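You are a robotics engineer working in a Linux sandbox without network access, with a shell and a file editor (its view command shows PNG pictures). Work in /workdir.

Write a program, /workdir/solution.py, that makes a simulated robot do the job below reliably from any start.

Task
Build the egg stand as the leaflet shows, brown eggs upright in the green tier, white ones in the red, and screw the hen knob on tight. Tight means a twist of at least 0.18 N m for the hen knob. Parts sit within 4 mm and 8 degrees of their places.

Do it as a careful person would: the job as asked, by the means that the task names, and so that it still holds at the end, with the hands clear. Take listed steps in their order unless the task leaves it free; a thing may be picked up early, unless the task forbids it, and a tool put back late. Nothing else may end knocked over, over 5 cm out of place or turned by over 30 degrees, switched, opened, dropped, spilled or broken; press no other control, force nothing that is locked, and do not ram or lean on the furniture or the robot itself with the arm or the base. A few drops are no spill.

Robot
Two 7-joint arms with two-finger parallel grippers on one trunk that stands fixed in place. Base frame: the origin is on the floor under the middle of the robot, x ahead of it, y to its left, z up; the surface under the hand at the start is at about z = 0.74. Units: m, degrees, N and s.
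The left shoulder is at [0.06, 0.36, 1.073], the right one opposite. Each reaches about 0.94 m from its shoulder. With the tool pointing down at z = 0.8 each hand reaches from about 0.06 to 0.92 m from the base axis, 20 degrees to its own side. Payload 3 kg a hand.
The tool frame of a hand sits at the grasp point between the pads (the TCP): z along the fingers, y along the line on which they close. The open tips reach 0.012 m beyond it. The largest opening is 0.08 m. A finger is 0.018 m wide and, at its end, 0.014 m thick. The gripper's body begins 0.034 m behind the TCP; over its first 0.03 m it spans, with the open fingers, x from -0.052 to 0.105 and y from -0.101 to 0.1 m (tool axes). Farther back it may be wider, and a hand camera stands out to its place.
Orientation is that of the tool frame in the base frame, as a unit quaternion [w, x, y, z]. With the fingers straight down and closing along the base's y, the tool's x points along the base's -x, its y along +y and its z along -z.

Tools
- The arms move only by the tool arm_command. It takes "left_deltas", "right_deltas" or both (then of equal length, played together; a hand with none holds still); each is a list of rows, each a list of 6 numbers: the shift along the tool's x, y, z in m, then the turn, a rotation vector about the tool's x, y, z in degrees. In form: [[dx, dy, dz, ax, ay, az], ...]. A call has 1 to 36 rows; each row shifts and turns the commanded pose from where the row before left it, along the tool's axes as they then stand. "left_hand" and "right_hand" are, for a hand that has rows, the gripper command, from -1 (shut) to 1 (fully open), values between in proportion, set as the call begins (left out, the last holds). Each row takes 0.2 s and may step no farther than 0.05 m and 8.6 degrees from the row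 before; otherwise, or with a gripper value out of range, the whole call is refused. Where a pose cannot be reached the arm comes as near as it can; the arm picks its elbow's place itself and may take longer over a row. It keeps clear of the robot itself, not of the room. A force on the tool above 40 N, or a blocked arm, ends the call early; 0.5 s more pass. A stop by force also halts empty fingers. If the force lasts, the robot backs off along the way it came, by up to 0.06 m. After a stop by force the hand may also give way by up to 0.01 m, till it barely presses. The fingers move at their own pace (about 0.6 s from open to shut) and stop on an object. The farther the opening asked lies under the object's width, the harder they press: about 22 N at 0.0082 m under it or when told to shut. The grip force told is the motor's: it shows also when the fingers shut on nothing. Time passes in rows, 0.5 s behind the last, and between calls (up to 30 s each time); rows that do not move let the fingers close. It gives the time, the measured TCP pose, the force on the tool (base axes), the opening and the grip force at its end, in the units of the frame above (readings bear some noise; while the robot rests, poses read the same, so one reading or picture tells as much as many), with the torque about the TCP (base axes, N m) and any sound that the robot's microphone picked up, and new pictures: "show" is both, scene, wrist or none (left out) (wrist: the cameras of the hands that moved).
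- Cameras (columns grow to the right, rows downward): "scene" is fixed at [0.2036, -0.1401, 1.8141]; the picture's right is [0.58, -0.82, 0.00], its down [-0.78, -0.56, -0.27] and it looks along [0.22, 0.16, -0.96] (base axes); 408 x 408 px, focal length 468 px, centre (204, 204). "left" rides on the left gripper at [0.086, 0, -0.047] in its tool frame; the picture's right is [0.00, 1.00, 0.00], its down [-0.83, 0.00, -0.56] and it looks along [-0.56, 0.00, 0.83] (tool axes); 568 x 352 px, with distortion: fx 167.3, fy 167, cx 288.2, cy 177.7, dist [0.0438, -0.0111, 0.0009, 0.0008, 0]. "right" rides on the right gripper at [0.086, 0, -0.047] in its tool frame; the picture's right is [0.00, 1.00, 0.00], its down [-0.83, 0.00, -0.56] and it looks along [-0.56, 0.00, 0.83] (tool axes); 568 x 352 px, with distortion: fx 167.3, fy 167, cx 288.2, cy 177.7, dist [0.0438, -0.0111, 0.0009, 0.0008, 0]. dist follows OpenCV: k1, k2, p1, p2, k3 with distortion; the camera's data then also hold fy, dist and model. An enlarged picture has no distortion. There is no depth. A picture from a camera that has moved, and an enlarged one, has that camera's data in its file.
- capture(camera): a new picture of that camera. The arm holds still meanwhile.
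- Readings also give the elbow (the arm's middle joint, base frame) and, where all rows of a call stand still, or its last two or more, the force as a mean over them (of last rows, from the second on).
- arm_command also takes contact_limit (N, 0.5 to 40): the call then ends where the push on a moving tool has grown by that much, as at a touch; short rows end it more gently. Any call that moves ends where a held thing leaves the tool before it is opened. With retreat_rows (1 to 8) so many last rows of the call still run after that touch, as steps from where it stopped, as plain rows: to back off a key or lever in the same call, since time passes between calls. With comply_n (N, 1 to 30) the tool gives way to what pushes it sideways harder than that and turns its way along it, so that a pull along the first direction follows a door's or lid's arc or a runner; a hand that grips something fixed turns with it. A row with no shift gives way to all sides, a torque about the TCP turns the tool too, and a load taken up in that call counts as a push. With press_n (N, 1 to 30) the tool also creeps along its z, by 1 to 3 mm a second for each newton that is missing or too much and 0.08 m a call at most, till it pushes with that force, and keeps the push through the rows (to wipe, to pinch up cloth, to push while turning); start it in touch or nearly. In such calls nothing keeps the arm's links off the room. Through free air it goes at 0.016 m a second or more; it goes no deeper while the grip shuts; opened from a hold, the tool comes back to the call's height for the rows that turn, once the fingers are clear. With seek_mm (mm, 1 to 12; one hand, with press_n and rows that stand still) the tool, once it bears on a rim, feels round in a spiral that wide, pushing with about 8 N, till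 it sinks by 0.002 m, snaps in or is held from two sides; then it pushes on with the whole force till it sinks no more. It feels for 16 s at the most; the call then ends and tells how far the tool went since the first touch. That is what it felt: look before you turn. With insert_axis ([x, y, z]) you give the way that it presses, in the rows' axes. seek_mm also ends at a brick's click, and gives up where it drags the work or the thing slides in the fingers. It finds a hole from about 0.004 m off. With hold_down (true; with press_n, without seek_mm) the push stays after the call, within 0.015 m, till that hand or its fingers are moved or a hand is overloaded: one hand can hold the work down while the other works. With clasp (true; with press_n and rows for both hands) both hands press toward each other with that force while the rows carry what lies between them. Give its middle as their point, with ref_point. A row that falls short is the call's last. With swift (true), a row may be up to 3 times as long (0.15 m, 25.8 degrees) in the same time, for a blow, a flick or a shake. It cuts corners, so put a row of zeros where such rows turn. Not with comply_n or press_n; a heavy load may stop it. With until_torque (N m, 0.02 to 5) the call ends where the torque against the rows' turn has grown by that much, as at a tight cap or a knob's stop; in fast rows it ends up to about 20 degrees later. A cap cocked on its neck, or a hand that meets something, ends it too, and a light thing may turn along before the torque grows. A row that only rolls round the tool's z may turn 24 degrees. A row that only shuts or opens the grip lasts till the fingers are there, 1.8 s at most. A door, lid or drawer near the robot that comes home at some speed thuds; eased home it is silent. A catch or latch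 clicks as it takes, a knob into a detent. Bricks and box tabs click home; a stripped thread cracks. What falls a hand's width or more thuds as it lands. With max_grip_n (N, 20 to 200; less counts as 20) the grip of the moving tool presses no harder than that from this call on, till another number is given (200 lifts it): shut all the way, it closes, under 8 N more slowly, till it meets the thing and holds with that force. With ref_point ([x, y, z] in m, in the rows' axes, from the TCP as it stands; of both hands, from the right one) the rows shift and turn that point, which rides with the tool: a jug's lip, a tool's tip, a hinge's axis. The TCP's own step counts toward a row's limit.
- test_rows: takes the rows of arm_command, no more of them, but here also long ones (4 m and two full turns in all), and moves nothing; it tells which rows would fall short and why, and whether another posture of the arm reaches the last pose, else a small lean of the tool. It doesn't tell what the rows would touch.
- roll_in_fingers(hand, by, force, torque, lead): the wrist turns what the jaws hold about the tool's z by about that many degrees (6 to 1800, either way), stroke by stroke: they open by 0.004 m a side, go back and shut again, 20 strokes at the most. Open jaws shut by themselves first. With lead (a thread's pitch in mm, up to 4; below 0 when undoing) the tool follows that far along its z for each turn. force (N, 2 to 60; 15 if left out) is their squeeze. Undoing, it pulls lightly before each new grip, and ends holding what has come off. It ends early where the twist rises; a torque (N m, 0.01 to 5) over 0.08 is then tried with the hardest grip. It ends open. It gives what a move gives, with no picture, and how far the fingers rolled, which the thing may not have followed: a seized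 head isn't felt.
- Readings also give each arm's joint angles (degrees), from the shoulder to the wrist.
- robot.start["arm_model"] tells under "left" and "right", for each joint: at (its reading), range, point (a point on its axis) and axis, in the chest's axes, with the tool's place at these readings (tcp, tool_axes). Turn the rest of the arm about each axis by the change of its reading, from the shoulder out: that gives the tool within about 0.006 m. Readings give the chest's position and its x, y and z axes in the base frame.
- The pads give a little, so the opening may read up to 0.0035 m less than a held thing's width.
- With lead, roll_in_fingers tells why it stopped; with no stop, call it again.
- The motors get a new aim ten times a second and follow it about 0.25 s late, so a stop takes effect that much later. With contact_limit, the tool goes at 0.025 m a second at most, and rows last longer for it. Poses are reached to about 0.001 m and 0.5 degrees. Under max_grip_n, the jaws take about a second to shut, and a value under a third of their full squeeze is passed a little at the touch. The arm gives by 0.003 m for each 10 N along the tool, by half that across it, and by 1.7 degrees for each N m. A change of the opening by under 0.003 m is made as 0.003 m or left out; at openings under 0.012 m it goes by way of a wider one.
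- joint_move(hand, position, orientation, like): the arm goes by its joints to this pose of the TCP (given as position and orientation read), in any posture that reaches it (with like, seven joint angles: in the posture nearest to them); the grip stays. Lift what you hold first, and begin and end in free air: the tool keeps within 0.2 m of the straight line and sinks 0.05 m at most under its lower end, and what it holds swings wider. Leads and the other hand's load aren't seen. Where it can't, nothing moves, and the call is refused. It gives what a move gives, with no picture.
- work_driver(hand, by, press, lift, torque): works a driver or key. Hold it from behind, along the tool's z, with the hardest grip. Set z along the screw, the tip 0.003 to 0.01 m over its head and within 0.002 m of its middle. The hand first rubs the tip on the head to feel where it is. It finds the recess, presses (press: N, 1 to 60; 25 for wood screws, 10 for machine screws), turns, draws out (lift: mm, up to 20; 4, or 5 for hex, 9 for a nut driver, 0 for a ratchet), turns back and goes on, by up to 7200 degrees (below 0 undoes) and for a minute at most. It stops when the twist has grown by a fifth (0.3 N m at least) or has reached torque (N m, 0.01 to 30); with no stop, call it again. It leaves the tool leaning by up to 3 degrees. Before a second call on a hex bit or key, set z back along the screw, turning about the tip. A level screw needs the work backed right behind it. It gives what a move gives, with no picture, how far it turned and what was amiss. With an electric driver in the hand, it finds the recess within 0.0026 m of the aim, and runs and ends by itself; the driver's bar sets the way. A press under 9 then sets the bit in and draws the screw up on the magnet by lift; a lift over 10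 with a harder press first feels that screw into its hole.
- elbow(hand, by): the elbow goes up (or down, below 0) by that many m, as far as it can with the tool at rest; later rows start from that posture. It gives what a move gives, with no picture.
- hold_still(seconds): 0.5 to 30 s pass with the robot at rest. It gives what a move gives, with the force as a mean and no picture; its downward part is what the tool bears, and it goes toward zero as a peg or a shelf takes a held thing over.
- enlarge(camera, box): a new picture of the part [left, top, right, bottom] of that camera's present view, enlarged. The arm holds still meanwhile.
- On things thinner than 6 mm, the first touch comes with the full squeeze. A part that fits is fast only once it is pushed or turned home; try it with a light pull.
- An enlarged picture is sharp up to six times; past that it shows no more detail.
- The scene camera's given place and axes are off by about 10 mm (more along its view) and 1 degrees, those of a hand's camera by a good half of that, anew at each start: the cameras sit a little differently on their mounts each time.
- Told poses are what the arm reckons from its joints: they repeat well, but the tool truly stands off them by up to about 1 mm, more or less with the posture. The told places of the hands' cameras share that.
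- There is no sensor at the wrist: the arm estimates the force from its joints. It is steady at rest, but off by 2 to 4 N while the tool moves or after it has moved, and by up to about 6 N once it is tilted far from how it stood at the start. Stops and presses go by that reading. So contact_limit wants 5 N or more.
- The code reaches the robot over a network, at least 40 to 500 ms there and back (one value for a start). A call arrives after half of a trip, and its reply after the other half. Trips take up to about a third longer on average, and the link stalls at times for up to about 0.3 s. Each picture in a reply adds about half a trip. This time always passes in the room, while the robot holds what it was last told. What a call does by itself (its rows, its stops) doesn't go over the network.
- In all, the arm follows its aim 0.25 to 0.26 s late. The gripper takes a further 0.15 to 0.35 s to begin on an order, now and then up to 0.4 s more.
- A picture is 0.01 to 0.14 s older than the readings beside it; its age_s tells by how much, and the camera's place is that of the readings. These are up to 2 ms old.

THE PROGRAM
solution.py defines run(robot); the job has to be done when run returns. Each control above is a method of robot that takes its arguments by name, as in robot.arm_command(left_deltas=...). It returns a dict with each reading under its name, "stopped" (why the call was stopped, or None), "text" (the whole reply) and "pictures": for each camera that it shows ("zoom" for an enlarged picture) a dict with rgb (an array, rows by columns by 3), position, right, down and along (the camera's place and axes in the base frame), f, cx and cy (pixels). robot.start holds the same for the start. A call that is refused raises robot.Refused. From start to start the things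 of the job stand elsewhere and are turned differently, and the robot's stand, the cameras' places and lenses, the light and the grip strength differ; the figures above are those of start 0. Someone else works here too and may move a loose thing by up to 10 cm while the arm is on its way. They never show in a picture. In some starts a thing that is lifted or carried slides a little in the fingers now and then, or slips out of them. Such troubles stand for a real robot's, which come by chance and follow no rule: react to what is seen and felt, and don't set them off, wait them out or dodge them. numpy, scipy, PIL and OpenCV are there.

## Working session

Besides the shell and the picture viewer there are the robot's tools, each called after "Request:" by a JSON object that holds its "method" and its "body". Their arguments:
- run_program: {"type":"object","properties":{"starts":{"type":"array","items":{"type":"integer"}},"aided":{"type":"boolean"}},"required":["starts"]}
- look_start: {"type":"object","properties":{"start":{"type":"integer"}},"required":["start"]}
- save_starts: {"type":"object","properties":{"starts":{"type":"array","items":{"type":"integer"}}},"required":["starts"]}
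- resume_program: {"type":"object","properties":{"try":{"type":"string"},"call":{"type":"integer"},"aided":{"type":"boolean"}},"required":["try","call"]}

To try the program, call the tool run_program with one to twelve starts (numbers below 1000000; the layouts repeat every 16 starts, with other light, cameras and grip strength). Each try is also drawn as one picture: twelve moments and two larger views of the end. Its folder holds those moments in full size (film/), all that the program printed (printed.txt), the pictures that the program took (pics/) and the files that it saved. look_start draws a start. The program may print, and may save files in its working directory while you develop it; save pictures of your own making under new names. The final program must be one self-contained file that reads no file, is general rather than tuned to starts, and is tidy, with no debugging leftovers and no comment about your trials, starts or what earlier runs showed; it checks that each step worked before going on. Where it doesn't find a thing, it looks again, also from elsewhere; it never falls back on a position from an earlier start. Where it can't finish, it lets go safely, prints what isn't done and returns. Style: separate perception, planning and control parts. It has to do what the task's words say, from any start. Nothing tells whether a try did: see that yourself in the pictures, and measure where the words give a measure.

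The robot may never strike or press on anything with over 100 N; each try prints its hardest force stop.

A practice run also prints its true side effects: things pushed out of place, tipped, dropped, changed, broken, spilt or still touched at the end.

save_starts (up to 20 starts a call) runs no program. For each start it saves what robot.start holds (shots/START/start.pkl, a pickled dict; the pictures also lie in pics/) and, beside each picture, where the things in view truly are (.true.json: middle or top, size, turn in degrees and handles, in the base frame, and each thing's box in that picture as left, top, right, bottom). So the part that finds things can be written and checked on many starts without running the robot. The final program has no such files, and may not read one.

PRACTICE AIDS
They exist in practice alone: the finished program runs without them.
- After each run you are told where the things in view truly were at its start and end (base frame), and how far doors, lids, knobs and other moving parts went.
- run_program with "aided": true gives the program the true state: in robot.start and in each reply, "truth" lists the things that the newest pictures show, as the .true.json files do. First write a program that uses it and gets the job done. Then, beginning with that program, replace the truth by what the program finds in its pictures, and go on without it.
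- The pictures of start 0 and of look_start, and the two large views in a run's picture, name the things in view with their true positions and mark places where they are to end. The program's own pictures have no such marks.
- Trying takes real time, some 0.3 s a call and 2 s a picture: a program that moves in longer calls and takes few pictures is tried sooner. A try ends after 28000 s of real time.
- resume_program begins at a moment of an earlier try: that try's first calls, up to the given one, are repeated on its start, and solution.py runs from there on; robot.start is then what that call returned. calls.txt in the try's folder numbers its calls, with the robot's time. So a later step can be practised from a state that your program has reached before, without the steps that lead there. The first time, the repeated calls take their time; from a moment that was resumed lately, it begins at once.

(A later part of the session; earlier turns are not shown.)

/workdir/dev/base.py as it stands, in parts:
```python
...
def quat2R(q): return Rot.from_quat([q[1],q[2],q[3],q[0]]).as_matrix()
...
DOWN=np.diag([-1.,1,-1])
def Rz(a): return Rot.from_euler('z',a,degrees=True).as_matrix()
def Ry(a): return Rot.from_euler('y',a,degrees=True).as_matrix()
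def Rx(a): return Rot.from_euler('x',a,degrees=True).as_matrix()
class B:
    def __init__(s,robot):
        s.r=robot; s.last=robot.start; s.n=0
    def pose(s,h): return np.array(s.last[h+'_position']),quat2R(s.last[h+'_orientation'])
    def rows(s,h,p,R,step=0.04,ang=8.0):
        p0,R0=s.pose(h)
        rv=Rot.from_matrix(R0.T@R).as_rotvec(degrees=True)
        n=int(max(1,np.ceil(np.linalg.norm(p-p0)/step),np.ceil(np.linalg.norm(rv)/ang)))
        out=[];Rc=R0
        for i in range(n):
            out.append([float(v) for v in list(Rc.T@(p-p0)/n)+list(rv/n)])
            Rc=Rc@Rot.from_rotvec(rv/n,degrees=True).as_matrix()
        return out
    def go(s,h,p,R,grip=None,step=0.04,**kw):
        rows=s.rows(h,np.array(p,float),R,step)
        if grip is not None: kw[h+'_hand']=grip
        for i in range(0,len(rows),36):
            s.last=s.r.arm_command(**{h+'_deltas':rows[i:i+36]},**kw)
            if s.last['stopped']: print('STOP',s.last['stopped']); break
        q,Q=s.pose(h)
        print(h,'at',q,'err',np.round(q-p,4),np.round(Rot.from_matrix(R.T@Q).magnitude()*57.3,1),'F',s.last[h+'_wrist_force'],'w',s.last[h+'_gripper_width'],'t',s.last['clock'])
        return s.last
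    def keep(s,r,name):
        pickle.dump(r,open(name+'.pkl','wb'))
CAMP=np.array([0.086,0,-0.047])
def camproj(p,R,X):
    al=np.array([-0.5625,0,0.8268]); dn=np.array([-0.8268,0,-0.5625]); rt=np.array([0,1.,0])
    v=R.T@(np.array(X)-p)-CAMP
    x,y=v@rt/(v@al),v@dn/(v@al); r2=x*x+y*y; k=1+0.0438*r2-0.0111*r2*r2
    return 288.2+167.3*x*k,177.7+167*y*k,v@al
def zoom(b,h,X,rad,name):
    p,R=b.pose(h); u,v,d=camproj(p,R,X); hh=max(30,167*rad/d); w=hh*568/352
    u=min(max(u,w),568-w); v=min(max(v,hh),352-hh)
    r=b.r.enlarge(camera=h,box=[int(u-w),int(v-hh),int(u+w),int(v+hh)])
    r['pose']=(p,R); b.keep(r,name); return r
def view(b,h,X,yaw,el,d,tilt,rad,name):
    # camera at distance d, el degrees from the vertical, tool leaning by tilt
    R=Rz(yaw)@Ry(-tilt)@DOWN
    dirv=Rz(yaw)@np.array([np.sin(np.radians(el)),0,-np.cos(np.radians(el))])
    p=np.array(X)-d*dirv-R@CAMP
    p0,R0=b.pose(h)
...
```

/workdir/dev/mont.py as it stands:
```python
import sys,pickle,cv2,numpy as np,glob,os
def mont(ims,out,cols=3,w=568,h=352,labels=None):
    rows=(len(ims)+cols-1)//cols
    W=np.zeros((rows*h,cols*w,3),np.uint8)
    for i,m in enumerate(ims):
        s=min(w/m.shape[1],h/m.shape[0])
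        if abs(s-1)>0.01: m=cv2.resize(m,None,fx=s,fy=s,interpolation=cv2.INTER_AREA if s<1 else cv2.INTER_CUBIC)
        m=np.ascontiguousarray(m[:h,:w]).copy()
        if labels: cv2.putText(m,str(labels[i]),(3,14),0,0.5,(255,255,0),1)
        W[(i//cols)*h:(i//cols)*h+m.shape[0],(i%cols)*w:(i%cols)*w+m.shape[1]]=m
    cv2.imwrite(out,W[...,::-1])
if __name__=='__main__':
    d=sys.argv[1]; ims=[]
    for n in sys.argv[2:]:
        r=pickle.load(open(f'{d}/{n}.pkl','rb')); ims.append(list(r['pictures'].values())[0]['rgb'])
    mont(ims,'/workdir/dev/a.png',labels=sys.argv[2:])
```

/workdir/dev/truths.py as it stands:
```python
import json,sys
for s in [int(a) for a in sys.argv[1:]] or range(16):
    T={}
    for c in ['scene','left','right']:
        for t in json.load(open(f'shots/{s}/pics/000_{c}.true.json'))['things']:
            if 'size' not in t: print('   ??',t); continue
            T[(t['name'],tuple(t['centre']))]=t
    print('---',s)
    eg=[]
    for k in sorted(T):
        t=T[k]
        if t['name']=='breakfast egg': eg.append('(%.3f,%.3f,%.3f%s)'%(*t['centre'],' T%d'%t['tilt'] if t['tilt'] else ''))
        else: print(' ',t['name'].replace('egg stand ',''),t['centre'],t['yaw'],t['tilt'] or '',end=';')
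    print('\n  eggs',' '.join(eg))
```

Request:
{"method": "run_program", "body": {"starts": [0], "aided": true}}

```text
start 0: the program ran to its end; ended at 109 s after 72 calls; force stops 0; side effects: none; picture: runs/004_start0/film.png
truly, at the start (base frame, m): egg stand foot middle [0.561, 0.136, 0.827], turned -111.0 degrees; short collar middle [0.35, 0.291, 0.758], turned 30.0 degrees; large egg tier middle [0.54, 0.4, 0.761], turned -45.0 degrees; breakfast egg middle [0.432, 0.13, 0.777], turned -3.0 degrees; breakfast egg middle [0.344, -0.182, 0.777], turned 35.0 degrees; breakfast egg middle [0.505, -0.115, 0.781], turned -90.0 degrees; breakfast egg middle [0.674, -0.102, 0.768], turned 100.0 degrees; long collar middle [0.53, 0.26, 0.769], turned -90.0 degrees; small egg tier middle [0.385, 0.4, 0.761], turned -90.0 degrees; breakfast egg middle [0.365, -0.115, 0.781], turned -90.0 degrees; breakfast egg middle [0.435, -0.077, 0.781], turned -90.0 degrees; breakfast egg middle [0.622, 0.0, 0.777], turned 116.0 degrees; breakfast egg middle [0.575, -0.152, 0.781], turned -90.0 degrees; short collar middle [0.311, 0.02, 0.758], turned 175.0 degrees; hen knob middle [0.393, 0.022, 0.762], turned 180.0 degrees; egg stand leaflet middle [0.801, 0.197, 0.873], turned -92.0 degrees
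truly, at the end (base frame, m): egg stand foot middle [0.561, 0.136, 0.827], turned -111.0 degrees; short collar middle [0.35, 0.291, 0.758], turned 30.0 degrees; large egg tier middle [0.54, 0.4, 0.761], turned -45.0 degrees; breakfast egg middle [0.432, 0.13, 0.777], turned -3.0 degrees; breakfast egg middle [0.344, -0.182, 0.777], turned 35.0 degrees; breakfast egg middle [0.505, -0.115, 0.781], turned -90.0 degrees; breakfast egg middle [0.674, -0.102, 0.768], turned 100.0 degrees; long collar middle [0.53, 0.26, 0.769], turned -90.0 degrees; small egg tier middle [0.385, 0.4, 0.761], turned -90.0 degrees; breakfast egg middle [0.365, -0.115, 0.781], turned -90.0 degrees; breakfast egg middle [0.435, -0.077, 0.781], turned -90.0 degrees; breakfast egg middle [0.622, 0.0, 0.777], turned 116.0 degrees; breakfast egg middle [0.575, -0.152, 0.781], turned -90.0 degrees; short collar middle [0.311, 0.02, 0.758], turned 175.0 degrees; hen knob middle [0.393, 0.022, 0.762], turned 180.0 degrees; egg stand parts board middle [0.47, 0.16, 0.751], turned -90.0 degrees
-0.0009] 0.1 F [1.1, -0.4, -0.8] w 0.0799 t 54.8
left at [0.504  0.2604 0.9701] err [0.0011 0.0004 0.0001] 0.4 F [-1.1, 1.8, -1.4] w 0.0799 t 56.7
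left at [0.5016 0.2594 0.8363] err [-0.0013 -0.0006  0.0002] 0.4 F [1.2, -0.8, 0.3] w 0.0799 t 58.5
left at [0.4489 0.3012 1.0499] err [-0.0011  0.0012 -0.0001] 0.6 F [-0.4, 1.4, -2.4] w 0.0799 t 61.3
right at [ 0.5365 -0.2822  1.0436] err [-0.0002  0.      0.0001] 0.0 F [1.3, 1.3, -1.1] w 0.0799 t 62.5
right at [0.4793 0.0209 1.0444] err [ 0.0003 -0.0011  0.0009] 0.2 F [1.1, -0.1, -0.8] w 0.0799 t 65.8
right at [0.4788 0.0227 0.864 ] err [-0.0002  0.0007 -0.001 ] 0.1 F [0.5, 0.5, -2.3] w 0.0799 t 68.5
right at [0.4787 0.0229 0.97  ] err [-0.0001  0.0002  0.    ] 0.0 F [1.4, 1.1, -2.6] w 0.0799 t 70.8
right at [0.3523 0.022  0.9701] err [0.0006 0.     0.0001] 0.2 F [1.9, 0.7, -1.0] w 0.0799 t 72.6
right at [0.351  0.0216 0.8421] err [-0.0007 -0.0004 -0.0002] 0.2 F [0.5, 0.7, -1.1] w 0.0799 t 74.4
right at [0.3512 0.0217 0.9705] err [0.0002 0.0001 0.0005] 0.1 F [0.0, 0.9, -2.0] w 0.0799 t 76.9
right at [ 0.3929 -0.0192  0.9702] err [-0.0001  0.0001  0.0002] 0.4 F [-0.4, 0.5, -0.7] w 0.0799 t 80.2
right at [ 0.3928 -0.0187  0.8426] err [-0.0002  0.0006  0.0003] 0.5 F [1.2, 0.0, 0.3] w 0.0799 t 82.0
right at [ 0.3934 -0.0198  0.9692] err [ 0.0006 -0.0011 -0.0008] 0.2 F [0.8, 0.9, -2.0] w 0.0799 t 84.5
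right at [0.3932 0.0645 0.9697] err [ 0.0002  0.0012 -0.0003] 0.3 F [0.2, 0.7, -1.5] w 0.0799 t 90.4
right at [0.3929 0.0627 0.842 ] err [-0.0001 -0.0006 -0.0003] 0.1 F [0.5, 0.1, -0.7] w 0.0799 t 92.2
right at [0.3933 0.0616 0.9692] err [ 0.0004 -0.0011 -0.0008] 0.2 F [-0.3, 0.1, -1.7] w 0.0799 t 94.6
right at [0.4522 0.0408 0.9697] err [-0.1152  0.0408 -0.0003] 59.6 F [1.2, 0.5, -0.4] w 0.0799 t 97.5
right at [0.4536 0.0406 0.9687] err [-0.1138  0.0406  0.1198] 59.0 F [0.4, -0.2, -1.7] w 0.0799 t 99.5
right at [0.4534 0.0406 0.9702] err [-0.0002  0.      0.0002] 0.0 F [0.4, -0.5, -2.2] w 0.0799 t 101.3
right at [0.4535 0.0405 0.9701] err [-1.598e-01  1.425e-01  1.000e-04] 59.8 F [0.3, -0.5, -2.3] w 0.0799 t 102.5
right at [0.4533 0.0397 0.9694] err [-0.16    0.1417  0.1345] 59.7 F [1.1, 0.5, -0.3] w 0.0799 t 103.7
right at [0.4528 0.0397 0.9701] err [-0.0005  0.      0.0001] 0.6 F [0.4, -0.5, -1.0] w 0.0799 t 105.5
right at [0.4529 0.0398 0.9703] err [0.0025 0.1548 0.0003] 59.6 F [-0.1, -0.4, -1.2] w 0.0799 t 106.7
right at [0.4529 0.0398 0.9703] err [0.0025 0.1548 0.1174] 59.6 F [-0.1, -0.4, -1.3] w 0.0799 t 107.8
```

```bash
cd /workdir; python3 dev/mont.py runs/004_start0 post_top post_45 post_side post_side_all foot_side green_top green_hub green_side green_side_hub; cp dev/a.png dev/b.png;  python3 dev/mont.py runs/004_start0 red_top red_hub red_side short_top short_45 long_45 hen_top hen_a hen_b hen_c egg_w
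```

```text
(no output)
```

View /workdir/dev/b.png

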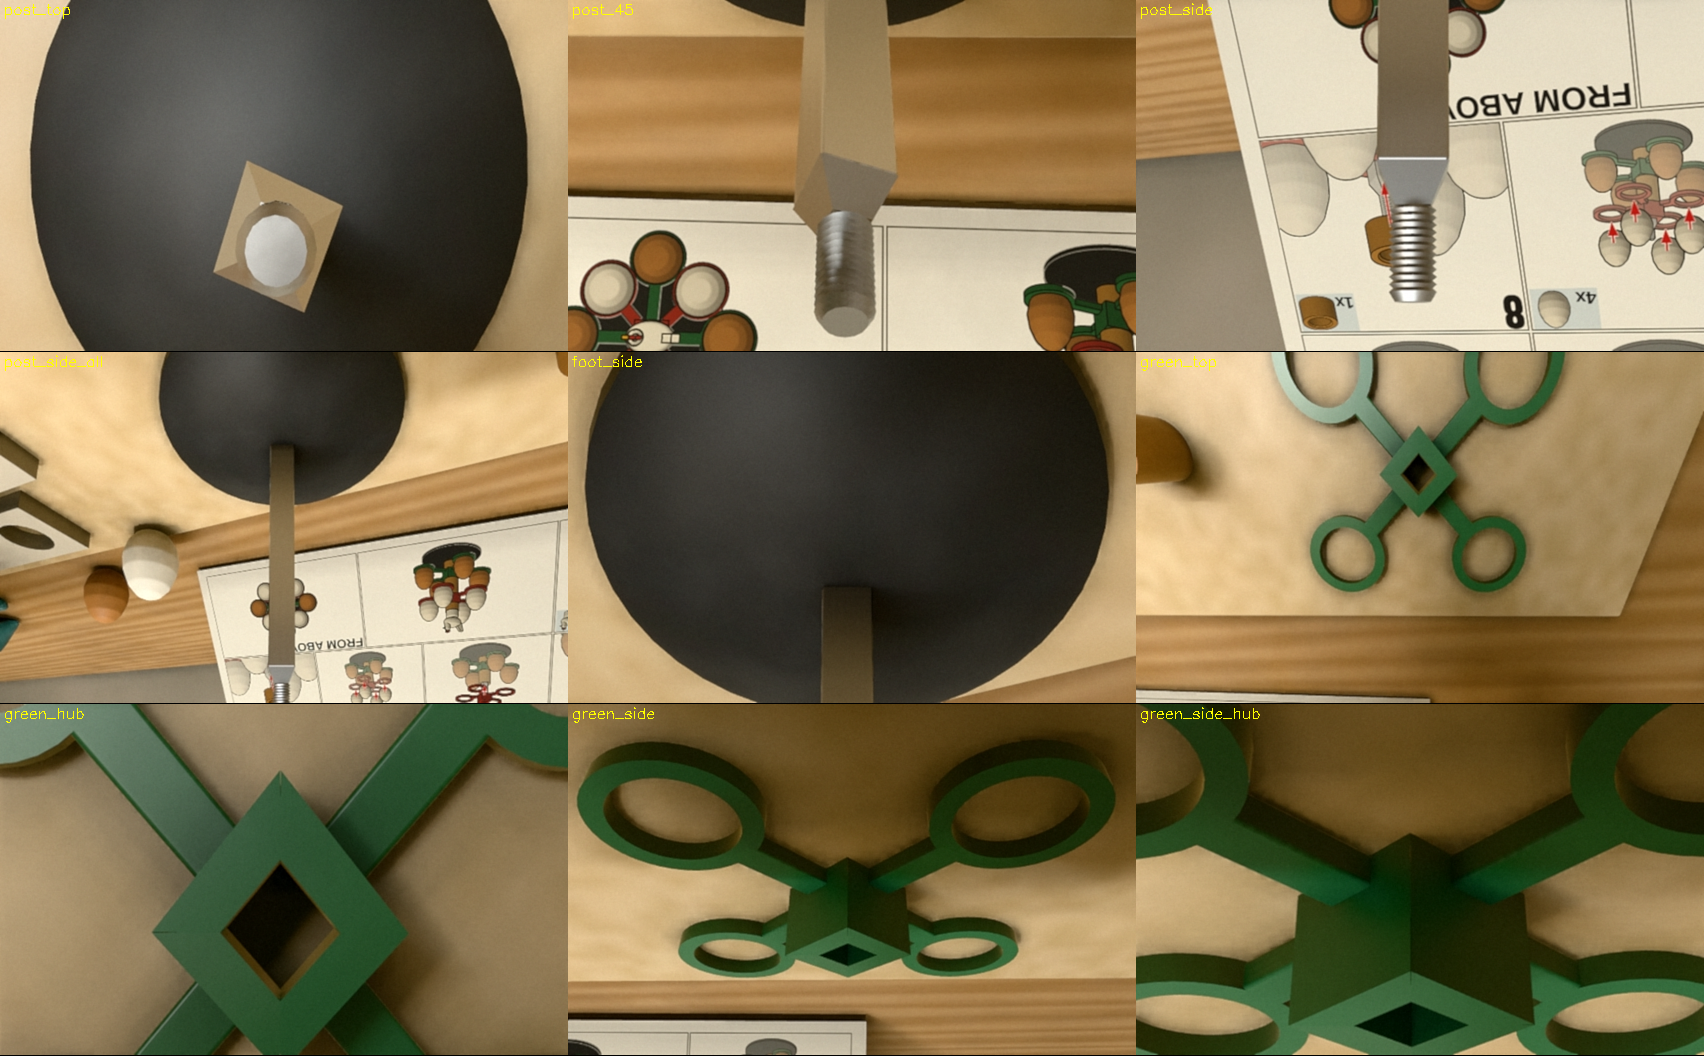

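View /workdir/dev/a.png

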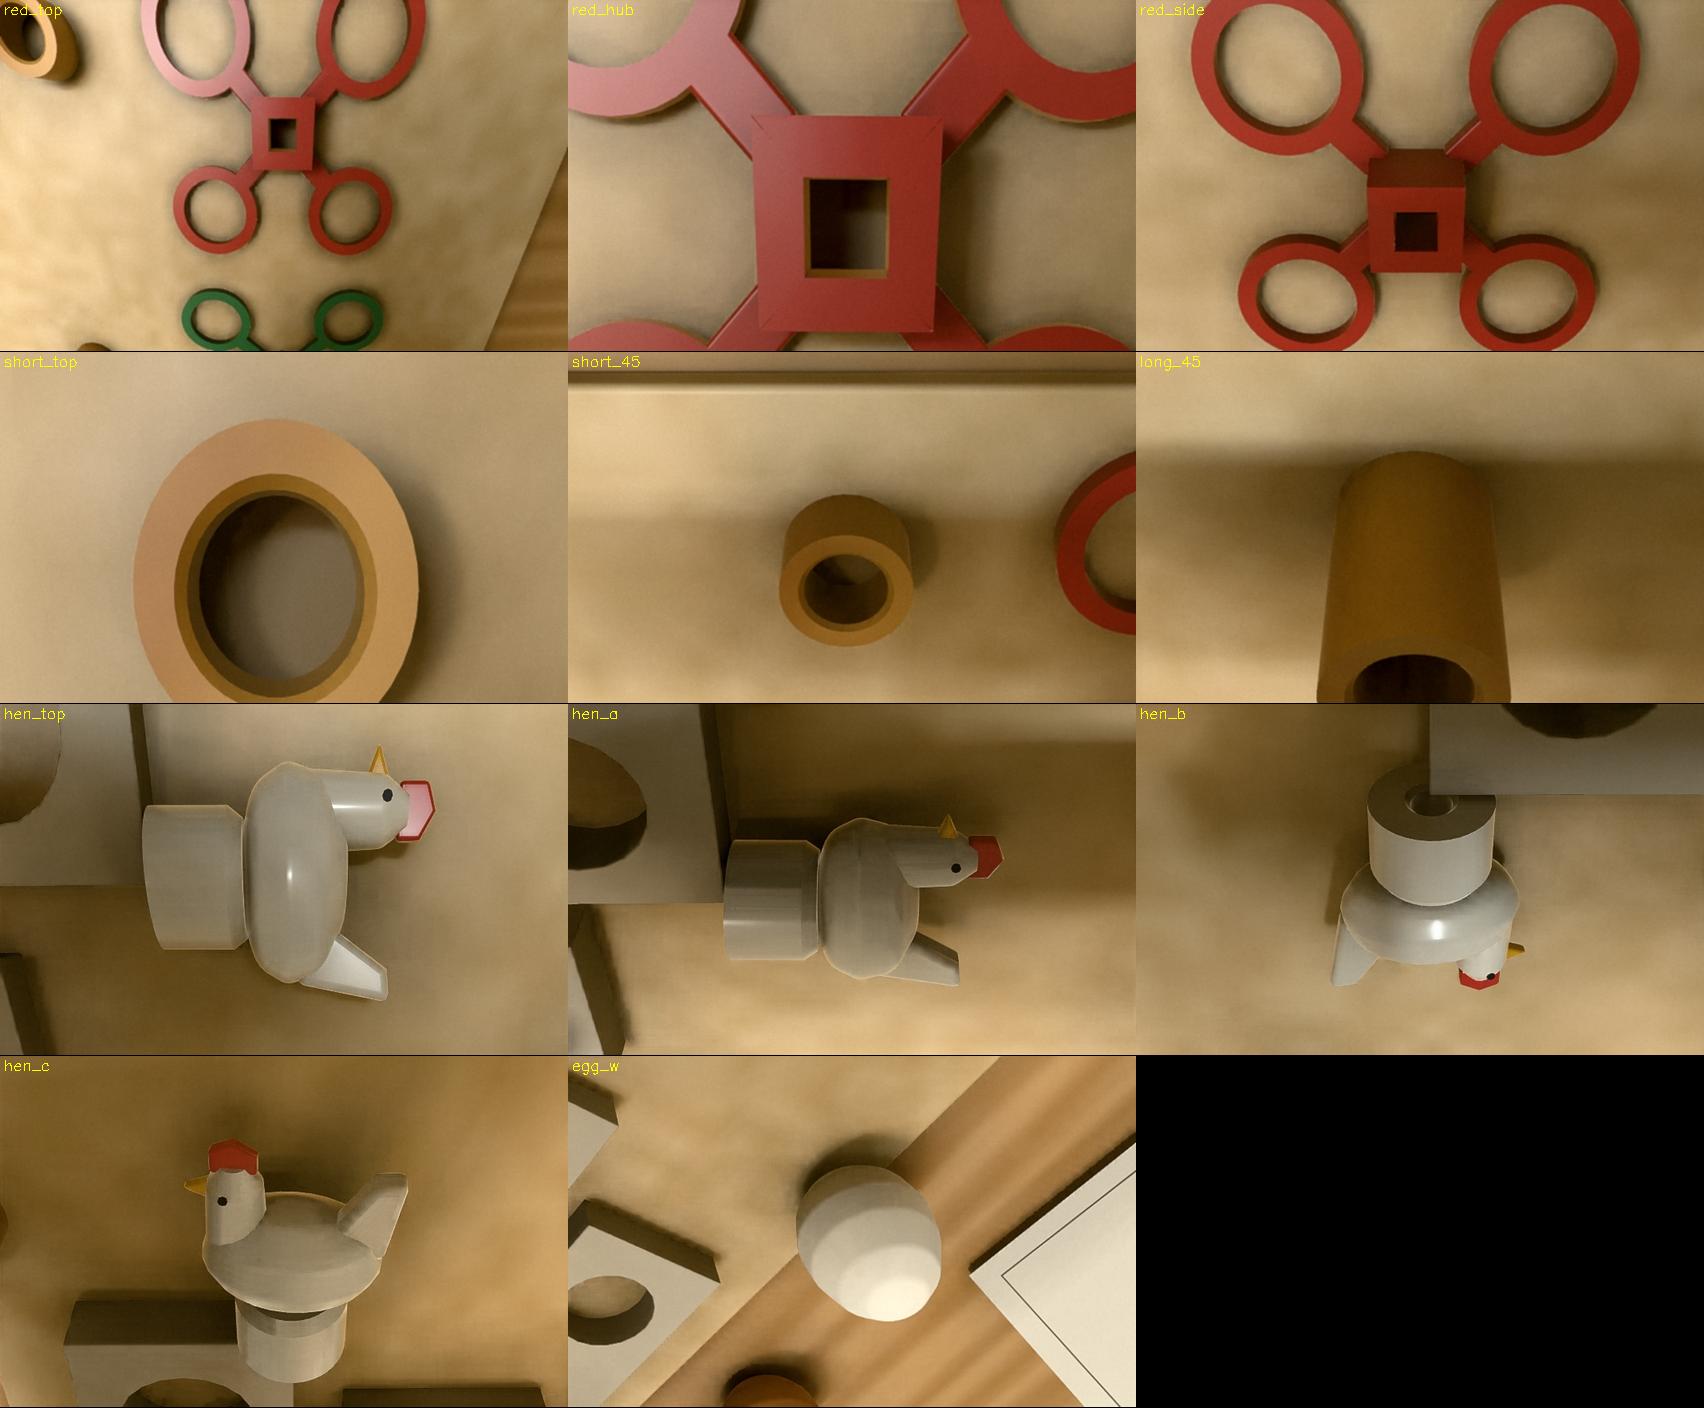

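```bash
cd /workdir; python3 - <<'E'
s=open('dev/base.py').read()
a=s.index('class B:'); b=s.index('CAMP=')
new='''class B:
    def __init__(s,robot):
        s.r=robot; s.last=robot.start; s.n=0
        s.cmd={h:s.pose(h) for h in ('left','right')}
    def pose(s,h): return np.array(s.last[h+'_position']),quat2R(s.last[h+'_orientation'])
    def rows(s,h,p,R,step=0.04,ang=8.0):
        p0,R0=s.cmd[h]
        rv=Rot.from_matrix(R0.T@R).as_rotvec(degrees=True)
        n=int(max(1,np.ceil(np.linalg.norm(p-p0)/step),np.ceil(np.linalg.norm(rv)/ang)))
        out=[];Rc=R0
        for i in range(n):
            out.append([float(v) for v in list(Rc.T@(p-p0)/n)+list(rv/n)])
            Rc=Rc@Rot.from_rotvec(rv/n,degrees=True).as_matrix()
        return out
    def show(s,h,p,R,tag=''):
        q,Q=s.pose(h); L=s.last
        extra=[l for l in L['text'].split('\\n') if not l.startswith(('left_','right_','chest','clock'))]
        print(tag,h[0],q,'e',np.round((q-p)*1000,1),np.round(Rot.from_matrix(R.T@Q).magnitude()*57.3,1),'F',L[h+'_wrist_force'],'w',L[h+'_gripper_width'],L[h+'_grip_force'],'q',[round(v) for v in L[h+'_joint angles']],*extra)
    def go(s,h,p,R,grip=None,step=0.04,tag='',**kw):
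        p=np.array(p,float)
        rows=s.rows(h,p,R,step)
        if grip is not None: kw[h+'_hand']=grip
        s.cmd[h]=(p,R)
        for i in range(0,len(rows),36):
            s.last=s.r.arm_command(**{h+'_deltas':rows[i:i+36]},**kw)
            if s.last['stopped']: s.cmd[h]=s.pose(h); break
        if tag or s.last['stopped'] or np.linalg.norm(s.pose(h)[0]-p)>0.003: s.show(h,p,R,tag)
        if np.linalg.norm(s.pose(h)[0]-p)>0.005: s.cmd[h]=s.pose(h)
        return s.last
    def grip(s,h,w,tag='grip',**kw):
        s.last=s.r.arm_command(**{h+'_deltas':[[0]*6],h+'_hand':float(w/0.04-1)},**kw); s.show(h,*s.cmd[h],tag)
    def up(s,h,z,**kw):
        p,R=s.cmd[h]; return s.go(h,[p[0],p[1],z],R,**kw)
    def truth(s,h,name=None):
        r=s.r.capture(camera=h)
        for t in r['truth']:
            if name and name in t['name']: print('   T',t['name'],t['centre'],t.get('yaw'),t.get('tilt'),t.get('foot_top_z'))
        return r['truth']
    def keep(s,r,name):
        pickle.dump(r,open(name+'.pkl','wb'))
'''
open('dev/base.py','w').write(s[:a]+new+s[b:])
E
cat dev/base.py > solution.py; cat >> solution.py <<'E'
def run(robot):
    b=B(robot)
    L='left';Rr='right'
    # gripper pictures
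    b.go(Rr,[0.5,-0.12,1.0],DOWN,tag='r')
    for k,(yaw,) in enumerate([(0,),(90,),(-45,)]):
        b.go(Rr,[0.5,-0.12,1.0],Rz(yaw)@DOWN,tag='r')
        b.go(L,[0.5,0.2,1.03],Rz(-90)@Ry(-56)@DOWN,tag='l')
        r=zoom(b,L,[0.5,-0.12,1.07],0.13,f'grip{k}')
        r['other']=b.pose(Rr); b.keep(r,f'grip{k}')
    print(robot.test_rows(right_deltas=[[0,0,0,0,0,-100],[-0.5,0,0,0,0,0]]))
    print(robot.test_rows(right_deltas=[[0,0,0,0,0,10]]))
    b.go(Rr,[0.35,-0.45,1.05],DOWN,tag='park')
    F=np.array([0.561,0.136])
    b.go(L,[0.35,0.291,0.95],DOWN,tag='a',grip=0.2)
    b.up(L,0.7635,tag='down')
    b.grip(L,0.0,max_grip_n=20)
    b.up(L,0.94,tag='up')
    b.go(L,[*F,0.94],DOWN,tag='over')
    zoom(b,L,[*F,0.92],0.04,'collar_over')
    b.up(L,0.876,tag='on',step=0.01,contact_limit=8)
    zoom(b,L,[*F,0.876],0.04,'collar_on')
    b.grip(L,0.045)
    b.up(L,0.95,tag='up')
    b.truth(L,'collar')
    R=Rz(45)@DOWN
    b.go(L,[0.54,0.4,0.95],R,tag='a',grip=0.2)
    b.up(L,0.7705,tag='down')
    b.grip(L,0.0)
    b.up(L,0.95,tag='up')
    R=Rz(-21)@DOWN
    b.go(L,[*F,0.95],R,tag='over')
    zoom(b,L,[*F,0.92],0.04,'green_over')
    b.up(L,0.876,tag='on',step=0.01,contact_limit=8)
    b.grip(L,0.045)
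    b.up(L,0.95,tag='up')
    b.truth(L,'tier'); b.truth(L,'foot')
    view(b,L,[*F,0.8],0,50,0.25,0,0.1,'stack')
E
```

```text
(no output)
```

Request:
{"method": "run_program", "body": {"starts": [0], "aided": true}}

```text
start 0: the program ran to its end; ended at 74 s after 39 calls; force stops 0; side effects: none; picture: runs/005_start0/film.png
truly, at the start (base frame, m): egg stand foot middle [0.561, 0.136, 0.827], turned -111.0 degrees; short collar middle [0.35, 0.291, 0.758], turned 30.0 degrees; large egg tier middle [0.54, 0.4, 0.761], turned -45.0 degrees; breakfast egg middle [0.432, 0.13, 0.777], turned -3.0 degrees; breakfast egg middle [0.344, -0.182, 0.777], turned 35.0 degrees; breakfast egg middle [0.505, -0.115, 0.781], turned -90.0 degrees; breakfast egg middle [0.674, -0.102, 0.768], turned 100.0 degrees; long collar middle [0.53, 0.26, 0.769], turned -90.0 degrees; small egg tier middle [0.385, 0.4, 0.761], turned -90.0 degrees; breakfast egg middle [0.365, -0.115, 0.781], turned -90.0 degrees; breakfast egg middle [0.435, -0.077, 0.781], turned -90.0 degrees; breakfast egg middle [0.622, 0.0, 0.777], turned 116.0 degrees; breakfast egg middle [0.575, -0.152, 0.781], turned -90.0 degrees; short collar middle [0.311, 0.02, 0.758], turned 175.0 degrees; hen knob middle [0.393, 0.022, 0.762], turned 180.0 degrees; egg stand leaflet middle [0.801, 0.197, 0.873], turned -92.0 degrees
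truly, at the end (base frame, m): egg stand foot middle [0.561, 0.136, 0.827], turned -111.0 degrees; short collar middle [0.56, 0.136, 0.776], turned 30.0 degrees; large egg tier middle [0.561, 0.136, 0.797], turned -111.0 degrees; breakfast egg middle [0.432, 0.13, 0.777], turned -3.0 degrees; breakfast egg middle [0.344, -0.182, 0.777], turned 35.0 degrees; breakfast egg middle [0.505, -0.115, 0.781], turned -90.0 degrees; breakfast egg middle [0.674, -0.102, 0.768], turned 100.0 degrees; long collar middle [0.53, 0.26, 0.769], turned -90.0 degrees; small egg tier middle [0.385, 0.4, 0.761], turned -90.0 degrees; breakfast egg middle [0.365, -0.115, 0.781], turned -90.0 degrees; breakfast egg middle [0.435, -0.077, 0.781], turned -90.0 degrees; breakfast egg middle [0.622, 0.0, 0.777], turned 116.0 degrees; breakfast egg middle [0.575, -0.152, 0.781], turned -90.0 degrees; short collar middle [0.311, 0.02, 0.758], turned 175.0 degrees; hen knob middle [0.393, 0.022, 0.762], turned 180.0 degrees; egg stand parts board middle [0.47, 0.16, 0.751], turned -90.0 degrees
w 0.0284 21.9 q [-34, 19, 59, 126, -23, 46, 40] left joints allow a turn about the tool's z of: [270.0, -90.0]
on l [0.5599 0.1364 0.8765] e [-1.1  0.4  0.5] 0.0 F [1.3, -0.5, 0.1] w 0.0284 22.4 q [-26, 27, 50, 126, -32, 40, 46] left joints allow a turn about the tool's z of: [270.0, -80.0]
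grip l [0.56   0.1365 0.8766] e [-1.   0.5  0.6] 0.0 F [1.3, -0.4, 0.1] w 0.0446 0.1 q [-26, 27, 50, 126, -32, 40, 46] left joints allow a turn about the tool's z of: [270.0, -80.0] heard: thud
up l [0.5602 0.1359 0.95  ] e [-0.8 -0.1  0. ] 0.0 F [-0.2, 1.7, -1.7] w 0.0446 0.0 q [-34, 18, 60, 126, -21, 47, 39] left joints allow a turn about the tool's z of: [270.0, -90.0]
   T short collar [0.56, 0.136, 0.776] 30.0 0 [0.767, 0.785]
   T long collar [0.53, 0.26, 0.769] -90.0 0 [0.749, 0.789]
   T short collar [0.311, 0.02, 0.758] 175.0 0 [0.749, 0.767]
a l [0.5392 0.401  0.9504] e [-0.8  1.   0.4] 0.4 F [0.0, -0.5, 0.1] w 0.0486 0.0 q [-54, -1, 49, 139, 2, 42, 38] left joints allow a turn about the tool's z of: [240.0, -80.0]
down l [0.5388 0.3998 0.7706] e [-1.2 -0.2  0.1] 0.1 F [-0.7, 3.6, -0.3] w 0.0486 0.1 q [-41, 30, 30, 136, -42, 22, 70] left joints allow a turn about the tool's z of: [300.0, -120.0]
grip l [0.5389 0.4001 0.7706] e [-1.1  0.1  0.1] 0.1 F [-0.3, 2.2, -0.2] w 0.0277 22.4 q [-41, 30, 30, 136, -42, 22, 70] left joints allow a turn about the tool's z of: [300.0, -120.0]
up l [0.5401 0.4006 0.9502] e [0.1 0.6 0.2] 0.1 F [-1.0, 1.5, -2.6] w 0.0277 22.0 q [-59, -2, 54, 140, 2, 42, 39] left joints allow a turn about the tool's z of: [240.0, -80.0]
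over l [0.5611 0.1357 0.9501] e [ 0.1 -0.3  0.1] 0.3 F [0.4, 1.9, -2.1] w 0.0277 22.3 q [-38, 20, 64, 125, -24, 48, 20] left joints allow a turn about the tool's z of: [250.0, -110.0]
on l [0.5608 0.1358 0.8763] e [-0.2 -0.2  0.3] 0.3 F [-0.7, 2.0, -1.7] w 0.0277 22.0 q [-28, 28, 52, 126, -35, 41, 27] left joints allow a turn about the tool's z of: [250.0, -110.0]
grip l [0.5609 0.1362 0.876 ] e [-0.1  0.2  0. ] 0.1 F [0.7, 2.9, -1.2] w 0.0446 0.1 q [-28, 28, 52, 126, -35, 41, 27] left joints allow a turn about the tool's z of: [250.0, -110.0]
up l [0.5608 0.136  0.9504] e [-0.2  0.   0.4] 0.2 F [-0.1, 0.4, -0.2] w 0.0446 0.1 q [-38, 20, 64, 125, -24, 48, 20] left joints allow a turn about the tool's z of: [250.0, -110.0]
   T large egg tier [0.561, 0.136, 0.797] -111.0 0 [0.785, 0.809]
   T small egg tier [0.385, 0.4, 0.761] -90.0 0 [0.749, 0.773]
   T egg stand foot [0.561, 0.136, 0.827] -111.0 0 [0.749, 0.905]
```

Request:
{"method": "save_starts", "body": {"starts": [16,17,18,19,20,100003,555557]}}

```text
shots/16: start.pkl, pics/000_scene.true.json, pics/000_right.true.json, pics/000_left.true.json
shots/17: start.pkl, pics/000_scene.true.json, pics/000_right.true.json, pics/000_left.true.json
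shots/18: start.pkl, pics/000_scene.true.json, pics/000_right.true.json, pics/000_left.true.json
shots/19: start.pkl, pics/000_scene.true.json, pics/000_right.true.json, pics/000_left.true.json
shots/20: start.pkl, pics/000_scene.true.json, pics/000_right.true.json, pics/000_left.true.json
shots/100003: start.pkl, pics/000_scene.true.json, pics/000_right.true.json, pics/000_left.true.json
shots/555557: start.pkl, pics/000_scene.true.json, pics/000_right.true.json, pics/000_left.true.json
```

```bash
cd /workdir; head -24 runs/005_start0/printed.txt | cut -c1-700; python3 dev/truths.py 16 17 18 19 20 100003 555557 | grep -v '??'; python3 dev/mont.py runs/005_start0 grip0 grip1 grip2 collar_over collar_on green_over stack
```

```text
r r [ 0.5008 -0.121   1.0005] e [ 0.8 -1.   0.5] 0.0 F [0.3, -0.1, -0.7] w 0.0799 0.1 q [13, -3, 16, 133, 1, 50, 28] right joints allow a turn about the tool's z of: [90.0, -230.0]
r r [ 0.5002 -0.1201  1.0003] e [ 0.2 -0.1  0.3] 0.0 F [0.2, -0.2, -0.7] w 0.0799 0.1 q [13, -3, 16, 133, 1, 50, 28] right joints allow a turn about the tool's z of: [90.0, -230.0]
l l [0.4998 0.2001 1.0305] e [-0.2  0.1  0.5] 0.4 F [1.2, 2.1, -3.7] w 0.0799 0.1 q [8, -8, -5, 142, 66, 64, -128] left joints allow a turn about the tool's z of: [80.0, -240.0]
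r r [ 0.5005 -0.1203  1.0004] e [ 0.5 -0.3  0.4] 0.2 F [0.6, -0.6, -1.8] w 0.0799 0.0 q [15, -3, 13, 133, 1, 50, -62] right joints allow a turn about the tool's z of: [180.0, -140.0]
l l [0.4999 0.2    1.0303] e [-0.1  0.   0.3] 0.3 F [0.0, 1.1, -2.6] w 0.0799 0.0 q [8, -8, -5, 142, 65, 65, -128] left joints allow a turn about the tool's z of: [80.0, -240.0]
r r [ 0.5005 -0.1206  1.0005] e [ 0.5 -0.6  0.5] 0.3 F [1.7, -0.1, -2.2] w 0.0799 0.0 q [12, -3, 17, 133, 1, 50, 73] right joints allow a turn about the tool's z of: [40.0, -280.0]
l l [0.4999 0.2    1.0303] e [-0.1  0.   0.3] 0.3 F [0.0, 1.1, -2.7] w 0.0799 0.1 q [8, -8, -5, 142, 65, 65, -128] left joints allow a turn about the tool's z of: [80.0, -240.0]
{'stopped': None, 'text': 'right hand would fall short: row 2 (row 2: the arm is stretched; short by 0.186 m and 0.0 degrees; no clear posture reaches the last pose from here)', 'right hand would fall short': 'row 2 (row 2: the arm is stretched; short by 0.186 m and 0.0 degrees; no clear posture reaches the last pose from here)', 'truth': [{'name': 'egg stand foot', 'centre': [0.561, 0.136, 0.827], 'size': [0.124, 0.124, 0.156], 'yaw': -111.0, 'tilt': 0, 'foot_top_z': [0.749, 0.905]}, {'name': 'short collar', 'centre': [0.35, 0.291, 0.758], 'size': [0.029, 0.029, 0.018], 'yaw': 30.0, 'tilt': 0, 'foot_top_z': [0.749, 0.767]}, {'name': 'large egg tier', 'centre': [0.54, 0.4, 0.761], 'size': [0
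{'stopped': None, 'text': 'every row is in reach', 'every row is in reach': '', 'truth': [{'name': 'egg stand foot', 'centre': [0.561, 0.136, 0.827], 'size': [0.124, 0.124, 0.156], 'yaw': -111.0, 'tilt': 0, 'foot_top_z': [0.749, 0.905]}, {'name': 'short collar', 'centre': [0.35, 0.291, 0.758], 'size': [0.029, 0.029, 0.018], 'yaw': 30.0, 'tilt': 0, 'foot_top_z': [0.749, 0.767]}, {'name': 'large egg tier', 'centre': [0.54, 0.4, 0.761], 'size': [0.175, 0.175, 0.024], 'yaw': -45.0, 'tilt': 0, 'foot_top_z': [0.749, 0.773]}, {'name': 'breakfast egg', 'centre': [0.432, 0.13, 0.777], 'size': [0.043, 0.043, 0.056], 'yaw': -3.0, 'tilt': 0, 'foot_top_z': [0.749, 0.805]}, {'name': 'breakfast egg', 'cent
park r [ 0.3496 -0.4502  1.05  ] e [-0.4 -0.2  0. ] 0.3 F [0.9, 1.1, -2.7] w 0.0799 0.1 q [-1, -47, -16, 161, -13, 65, -6] right joints allow a turn about the tool's z of: [190.0, -250.0]
a l [0.3501 0.2913 0.9505] e [0.1 0.3 0.5] 0.3 F [0.0, -0.1, -1.8] w 0.0479 0.1 q [-17, -41, 36, 170, 31, 49, -8] left joints allow a turn about the tool's z of: [270.0, -150.0]
down l [0.3494 0.2915 0.7638] e [-0.6  0.5  0.3] 0.2 F [-0.4, -1.1, -1.0] w 0.0479 0.0 q [-2, 16, -1, 164, -64, 0, 62] left joints allow a turn about the tool's z of: [280.0, -160.0]
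grip l [0.3496 0.2915 0.7638] e [-0.4  0.5  0.3] 0.2 F [-1.0, -0.3, -0.9] w 0.0284 22.4 q [-2, 16, 0, 164, -64, 0, 62] left joints allow a turn about the tool's z of: [280.0, -160.0]
up l [0.3502 0.291  0.9403] e [0.2 0.  0.3] 0.0 F [-0.3, 1.5, -1.3] w 0.0284 22.0 q [-20, -40, 41, 170, 35, 48, -11] left joints allow a turn about the tool's z of: [270.0, -150.0]
over l [0.5604 0.137  0.9402] e [-0.6  1.   0.2] 0.1 F [-0.1, 1.1, -1.4] w 0.0284 21.9 q [-34, 19, 59, 126, -23, 46, 40] left joints allow a turn about the tool's z of: [270.0, -90.0]
on l [0.5599 0.1364 0.8765] e [-1.1  0.4  0.5] 0.0 F [1.3, -0.5, 0.1] w 0.0284 22.4 q [-26, 27, 50, 126, -32, 40, 46] left joints allow a turn about the tool's z of: [270.0, -80.0]
grip l [0.56   0.1365 0.8766] e [-1.   0.5  0.6] 0.0 F [1.3, -0.4, 0.1] w 0.0446 0.1 q [-26, 27, 50, 126, -32, 40, 46] left joints allow a turn about the tool's z of: [270.0, -80.0] heard: thud
up l [0.5602 0.1359 0.95  ] e [-0.8 -0.1  0. ] 0.0 F [-0.2, 1.7, -1.7] w 0.0446 0.0 q [-34, 18, 60, 126, -21, 47, 39] left joints allow a turn about the tool's z of: [270.0, -90.0]
   T short collar [0.56, 0.136, 0.776] 30.0 0 [0.767, 0.785]
   T long collar [0.53, 0.26, 0.769] -90.0 0 [0.749, 0.789]
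   T short collar [0.311, 0.02, 0.758] 175.0 0 [0.749, 0.767]
a l [0.5392 0.401  0.9504] e [-0.8  1.   0.4] 0.4 F [0.0, -0.5, 0.1] w 0.0486 0.0 q [-54, -1, 49, 139, 2, 42, 38] left joints allow a turn about the tool's z of: [240.0, -80.0]
down l [0.5388 0.3998 0.7706] e [-1.2 -0.2  0.1] 0.1 F [-0.7, 3.6, -0.3] w 0.0486 0.1 q [-41, 30, 30, 136, -42, 22, 70] left joints allow a turn about the tool's z of: [300.0, -120.0]
grip l [0.5389 0.4001 0.7706] e [-1.1  0.1  0.1] 0.1 F [-0.3, 2.2, -0.2] w 0.0277 22.4 q [-41, 30, 30, 136, -42, 22, 70] left joints allow a turn about the tool's z of: [300.0, -120.0]
--- 16
  foot [0.561, 0.136, 0.827] -111.0 ;  hen knob [0.393, 0.022, 0.762] 180.0 89;  large egg tier [0.54, 0.4, 0.761] -45.0 ;  long collar [0.53, 0.26, 0.769] -90.0 ;  short collar [0.311, 0.02, 0.758] 175.0 ;  short collar [0.35, 0.291, 0.758] 30.0 ;  small egg tier [0.385, 0.4, 0.761] -90.0 ;
  eggs (0.344,-0.182,0.777) (0.365,-0.115,0.781) (0.432,0.130,0.777) (0.435,-0.077,0.781) (0.505,-0.115,0.781) (0.575,-0.152,0.781) (0.622,0.000,0.777) (0.674,-0.102,0.768)
--- 17
  foot [0.668, 0.115, 0.827] -43.0 ;  parts board [0.57, 0.16, 0.751] -90.0 ;  hen knob [0.497, 0.065, 0.762] 87.0 89;  large egg tier [0.669, 0.444, 0.761] 87.0 ;  long collar [0.651, 0.24, 0.769] -68.0 ;  short collar [0.417, 0.298, 0.758] 117.0 ;  short collar [0.43, 0.204, 0.758] -30.0 ;  small egg tier [0.485, 0.4, 0.761] -90.0 ;
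  eggs (0.425,0.034,0.777) (0.443,0.130,0.777) (0.458,-0.214,0.777) (0.526,-0.012,0.777) (0.605,-0.115,0.781) (0.605,-0.040,0.781) (0.675,-0.078,0.781) (0.771,-0.099,0.768)
--- 18
  foot [0.56, 0.19, 0.827] -90.0 ;  parts board [0.52, 0.21, 0.751] -90.0 ;  hen knob [0.558, 0.01, 0.778] -124.0 ;  large egg tier [0.59, 0.45, 0.761] -45.0 ;  long collar [0.649, 0.285, 0.769] 78.0 ;  short collar [0.352, 0.181, 0.755] 12.0 29;  short collar [0.433, 0.322, 0.758] -4.0 ;  small egg tier [0.435, 0.45, 0.761] -90.0 ;
  eggs (0.370,0.104,0.777) (0.393,-0.154,0.777) (0.461,0.082,0.777) (0.485,-0.102,0.781) (0.485,-0.027,0.781) (0.625,-0.102,0.781) (0.644,0.085,0.777) (0.718,-0.076,0.768)
--- 19
  foot [0.651, 0.182, 0.827] -5.0 ;  parts board [0.617, 0.265, 0.751] -90.0 ;  hen knob [0.523, 0.156, 0.762] -165.0 89;  large egg tier [0.689, 0.504, 0.761] -45.0 ;  long collar [0.803, 0.322, 0.754] 87.0 90;  short collar [0.448, 0.171, 0.755] 121.0 27;  short collar [0.559, 0.282, 0.758] -4.0 ;  small egg tier [0.534, 0.506, 0.761] -90.0 ;
  eggs (0.475,-0.093,0.777) (0.510,-0.009,0.781) (0.511,0.066,0.781) (0.633,0.312,0.777) (0.650,-0.010,0.781) (0.721,0.027,0.781) (0.765,0.172,0.777) (0.800,-0.043,0.768)
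--- 20
  foot [0.482, 0.145, 0.827] 138.0 ;  hen knob [0.442, -0.023, 0.762] -110.0 89;  large egg tier [0.54, 0.4, 0.761] -45.0 ;  long collar [0.664, -0.004, 0.754] -84.0 90;  short collar [0.301, 0.298, 0.754] -74.0 27;  short collar [0.329, 0.22, 0.758] 85.0 ;  small egg tier [0.385, 0.4, 0.761] -90.0 ;
  eggs (0.343,0.047,0.777) (0.365,-0.115,0.781) (0.365,-0.040,0.781) (0.435,-0.153,0.781) (0.435,-0.078,0.781) (0.616,0.059,0.777) (0.650,-0.159,0.768) (0.692,-0.059,0.760 T86)
--- 100003
  foot [0.651, 0.182, 0.827] -5.0 ;  parts board [0.617, 0.265, 0.751] -90.0 ;  hen knob [0.522, 0.156, 0.762] -165.0 89;  large egg tier [0.689, 0.505, 0.761] -45.0 ;  long collar [0.803, 0.322, 0.754] 87.0 90;  short collar [0.448, 0.171, 0.755] 121.0 27;  short collar [0.559, 0.283, 0.758] -4.0 ;  small egg tier [0.534, 0.506, 0.761] -90.0 ;
  eggs (0.475,-0.093,0.777) (0.510,-0.009,0.781) (0.511,0.066,0.781) (0.633,0.312,0.777) (0.650,-0.010,0.781) (0.721,0.027,0.781) (0.765,0.172,0.777) (0.800,-0.043,0.768)
--- 555557
  foot [0.591, 0.032, 0.827] -30.0 ;  parts board [0.57, 0.11, 0.751] -90.0 ;  hen knob [0.469, 0.1, 0.762] 78.0 89;  large egg tier [0.64, 0.35, 0.761] -45.0 ;  long collar [0.697, 0.161, 0.769] -20.0 ;  short collar [0.421, 0.129, 0.758] 167.0 ;  short collar [0.449, 0.003, 0.758] -162.0 ;  small egg tier [0.485, 0.35, 0.761] -90.0 ;
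  eggs (0.431,-0.254,0.777) (0.465,-0.165,0.781) (0.465,-0.090,0.781) (0.535,-0.202,0.781) (0.535,-0.127,0.781) (0.675,-0.202,0.781) (0.719,0.055,0.777) (0.809,-0.199,0.759 T105)
```

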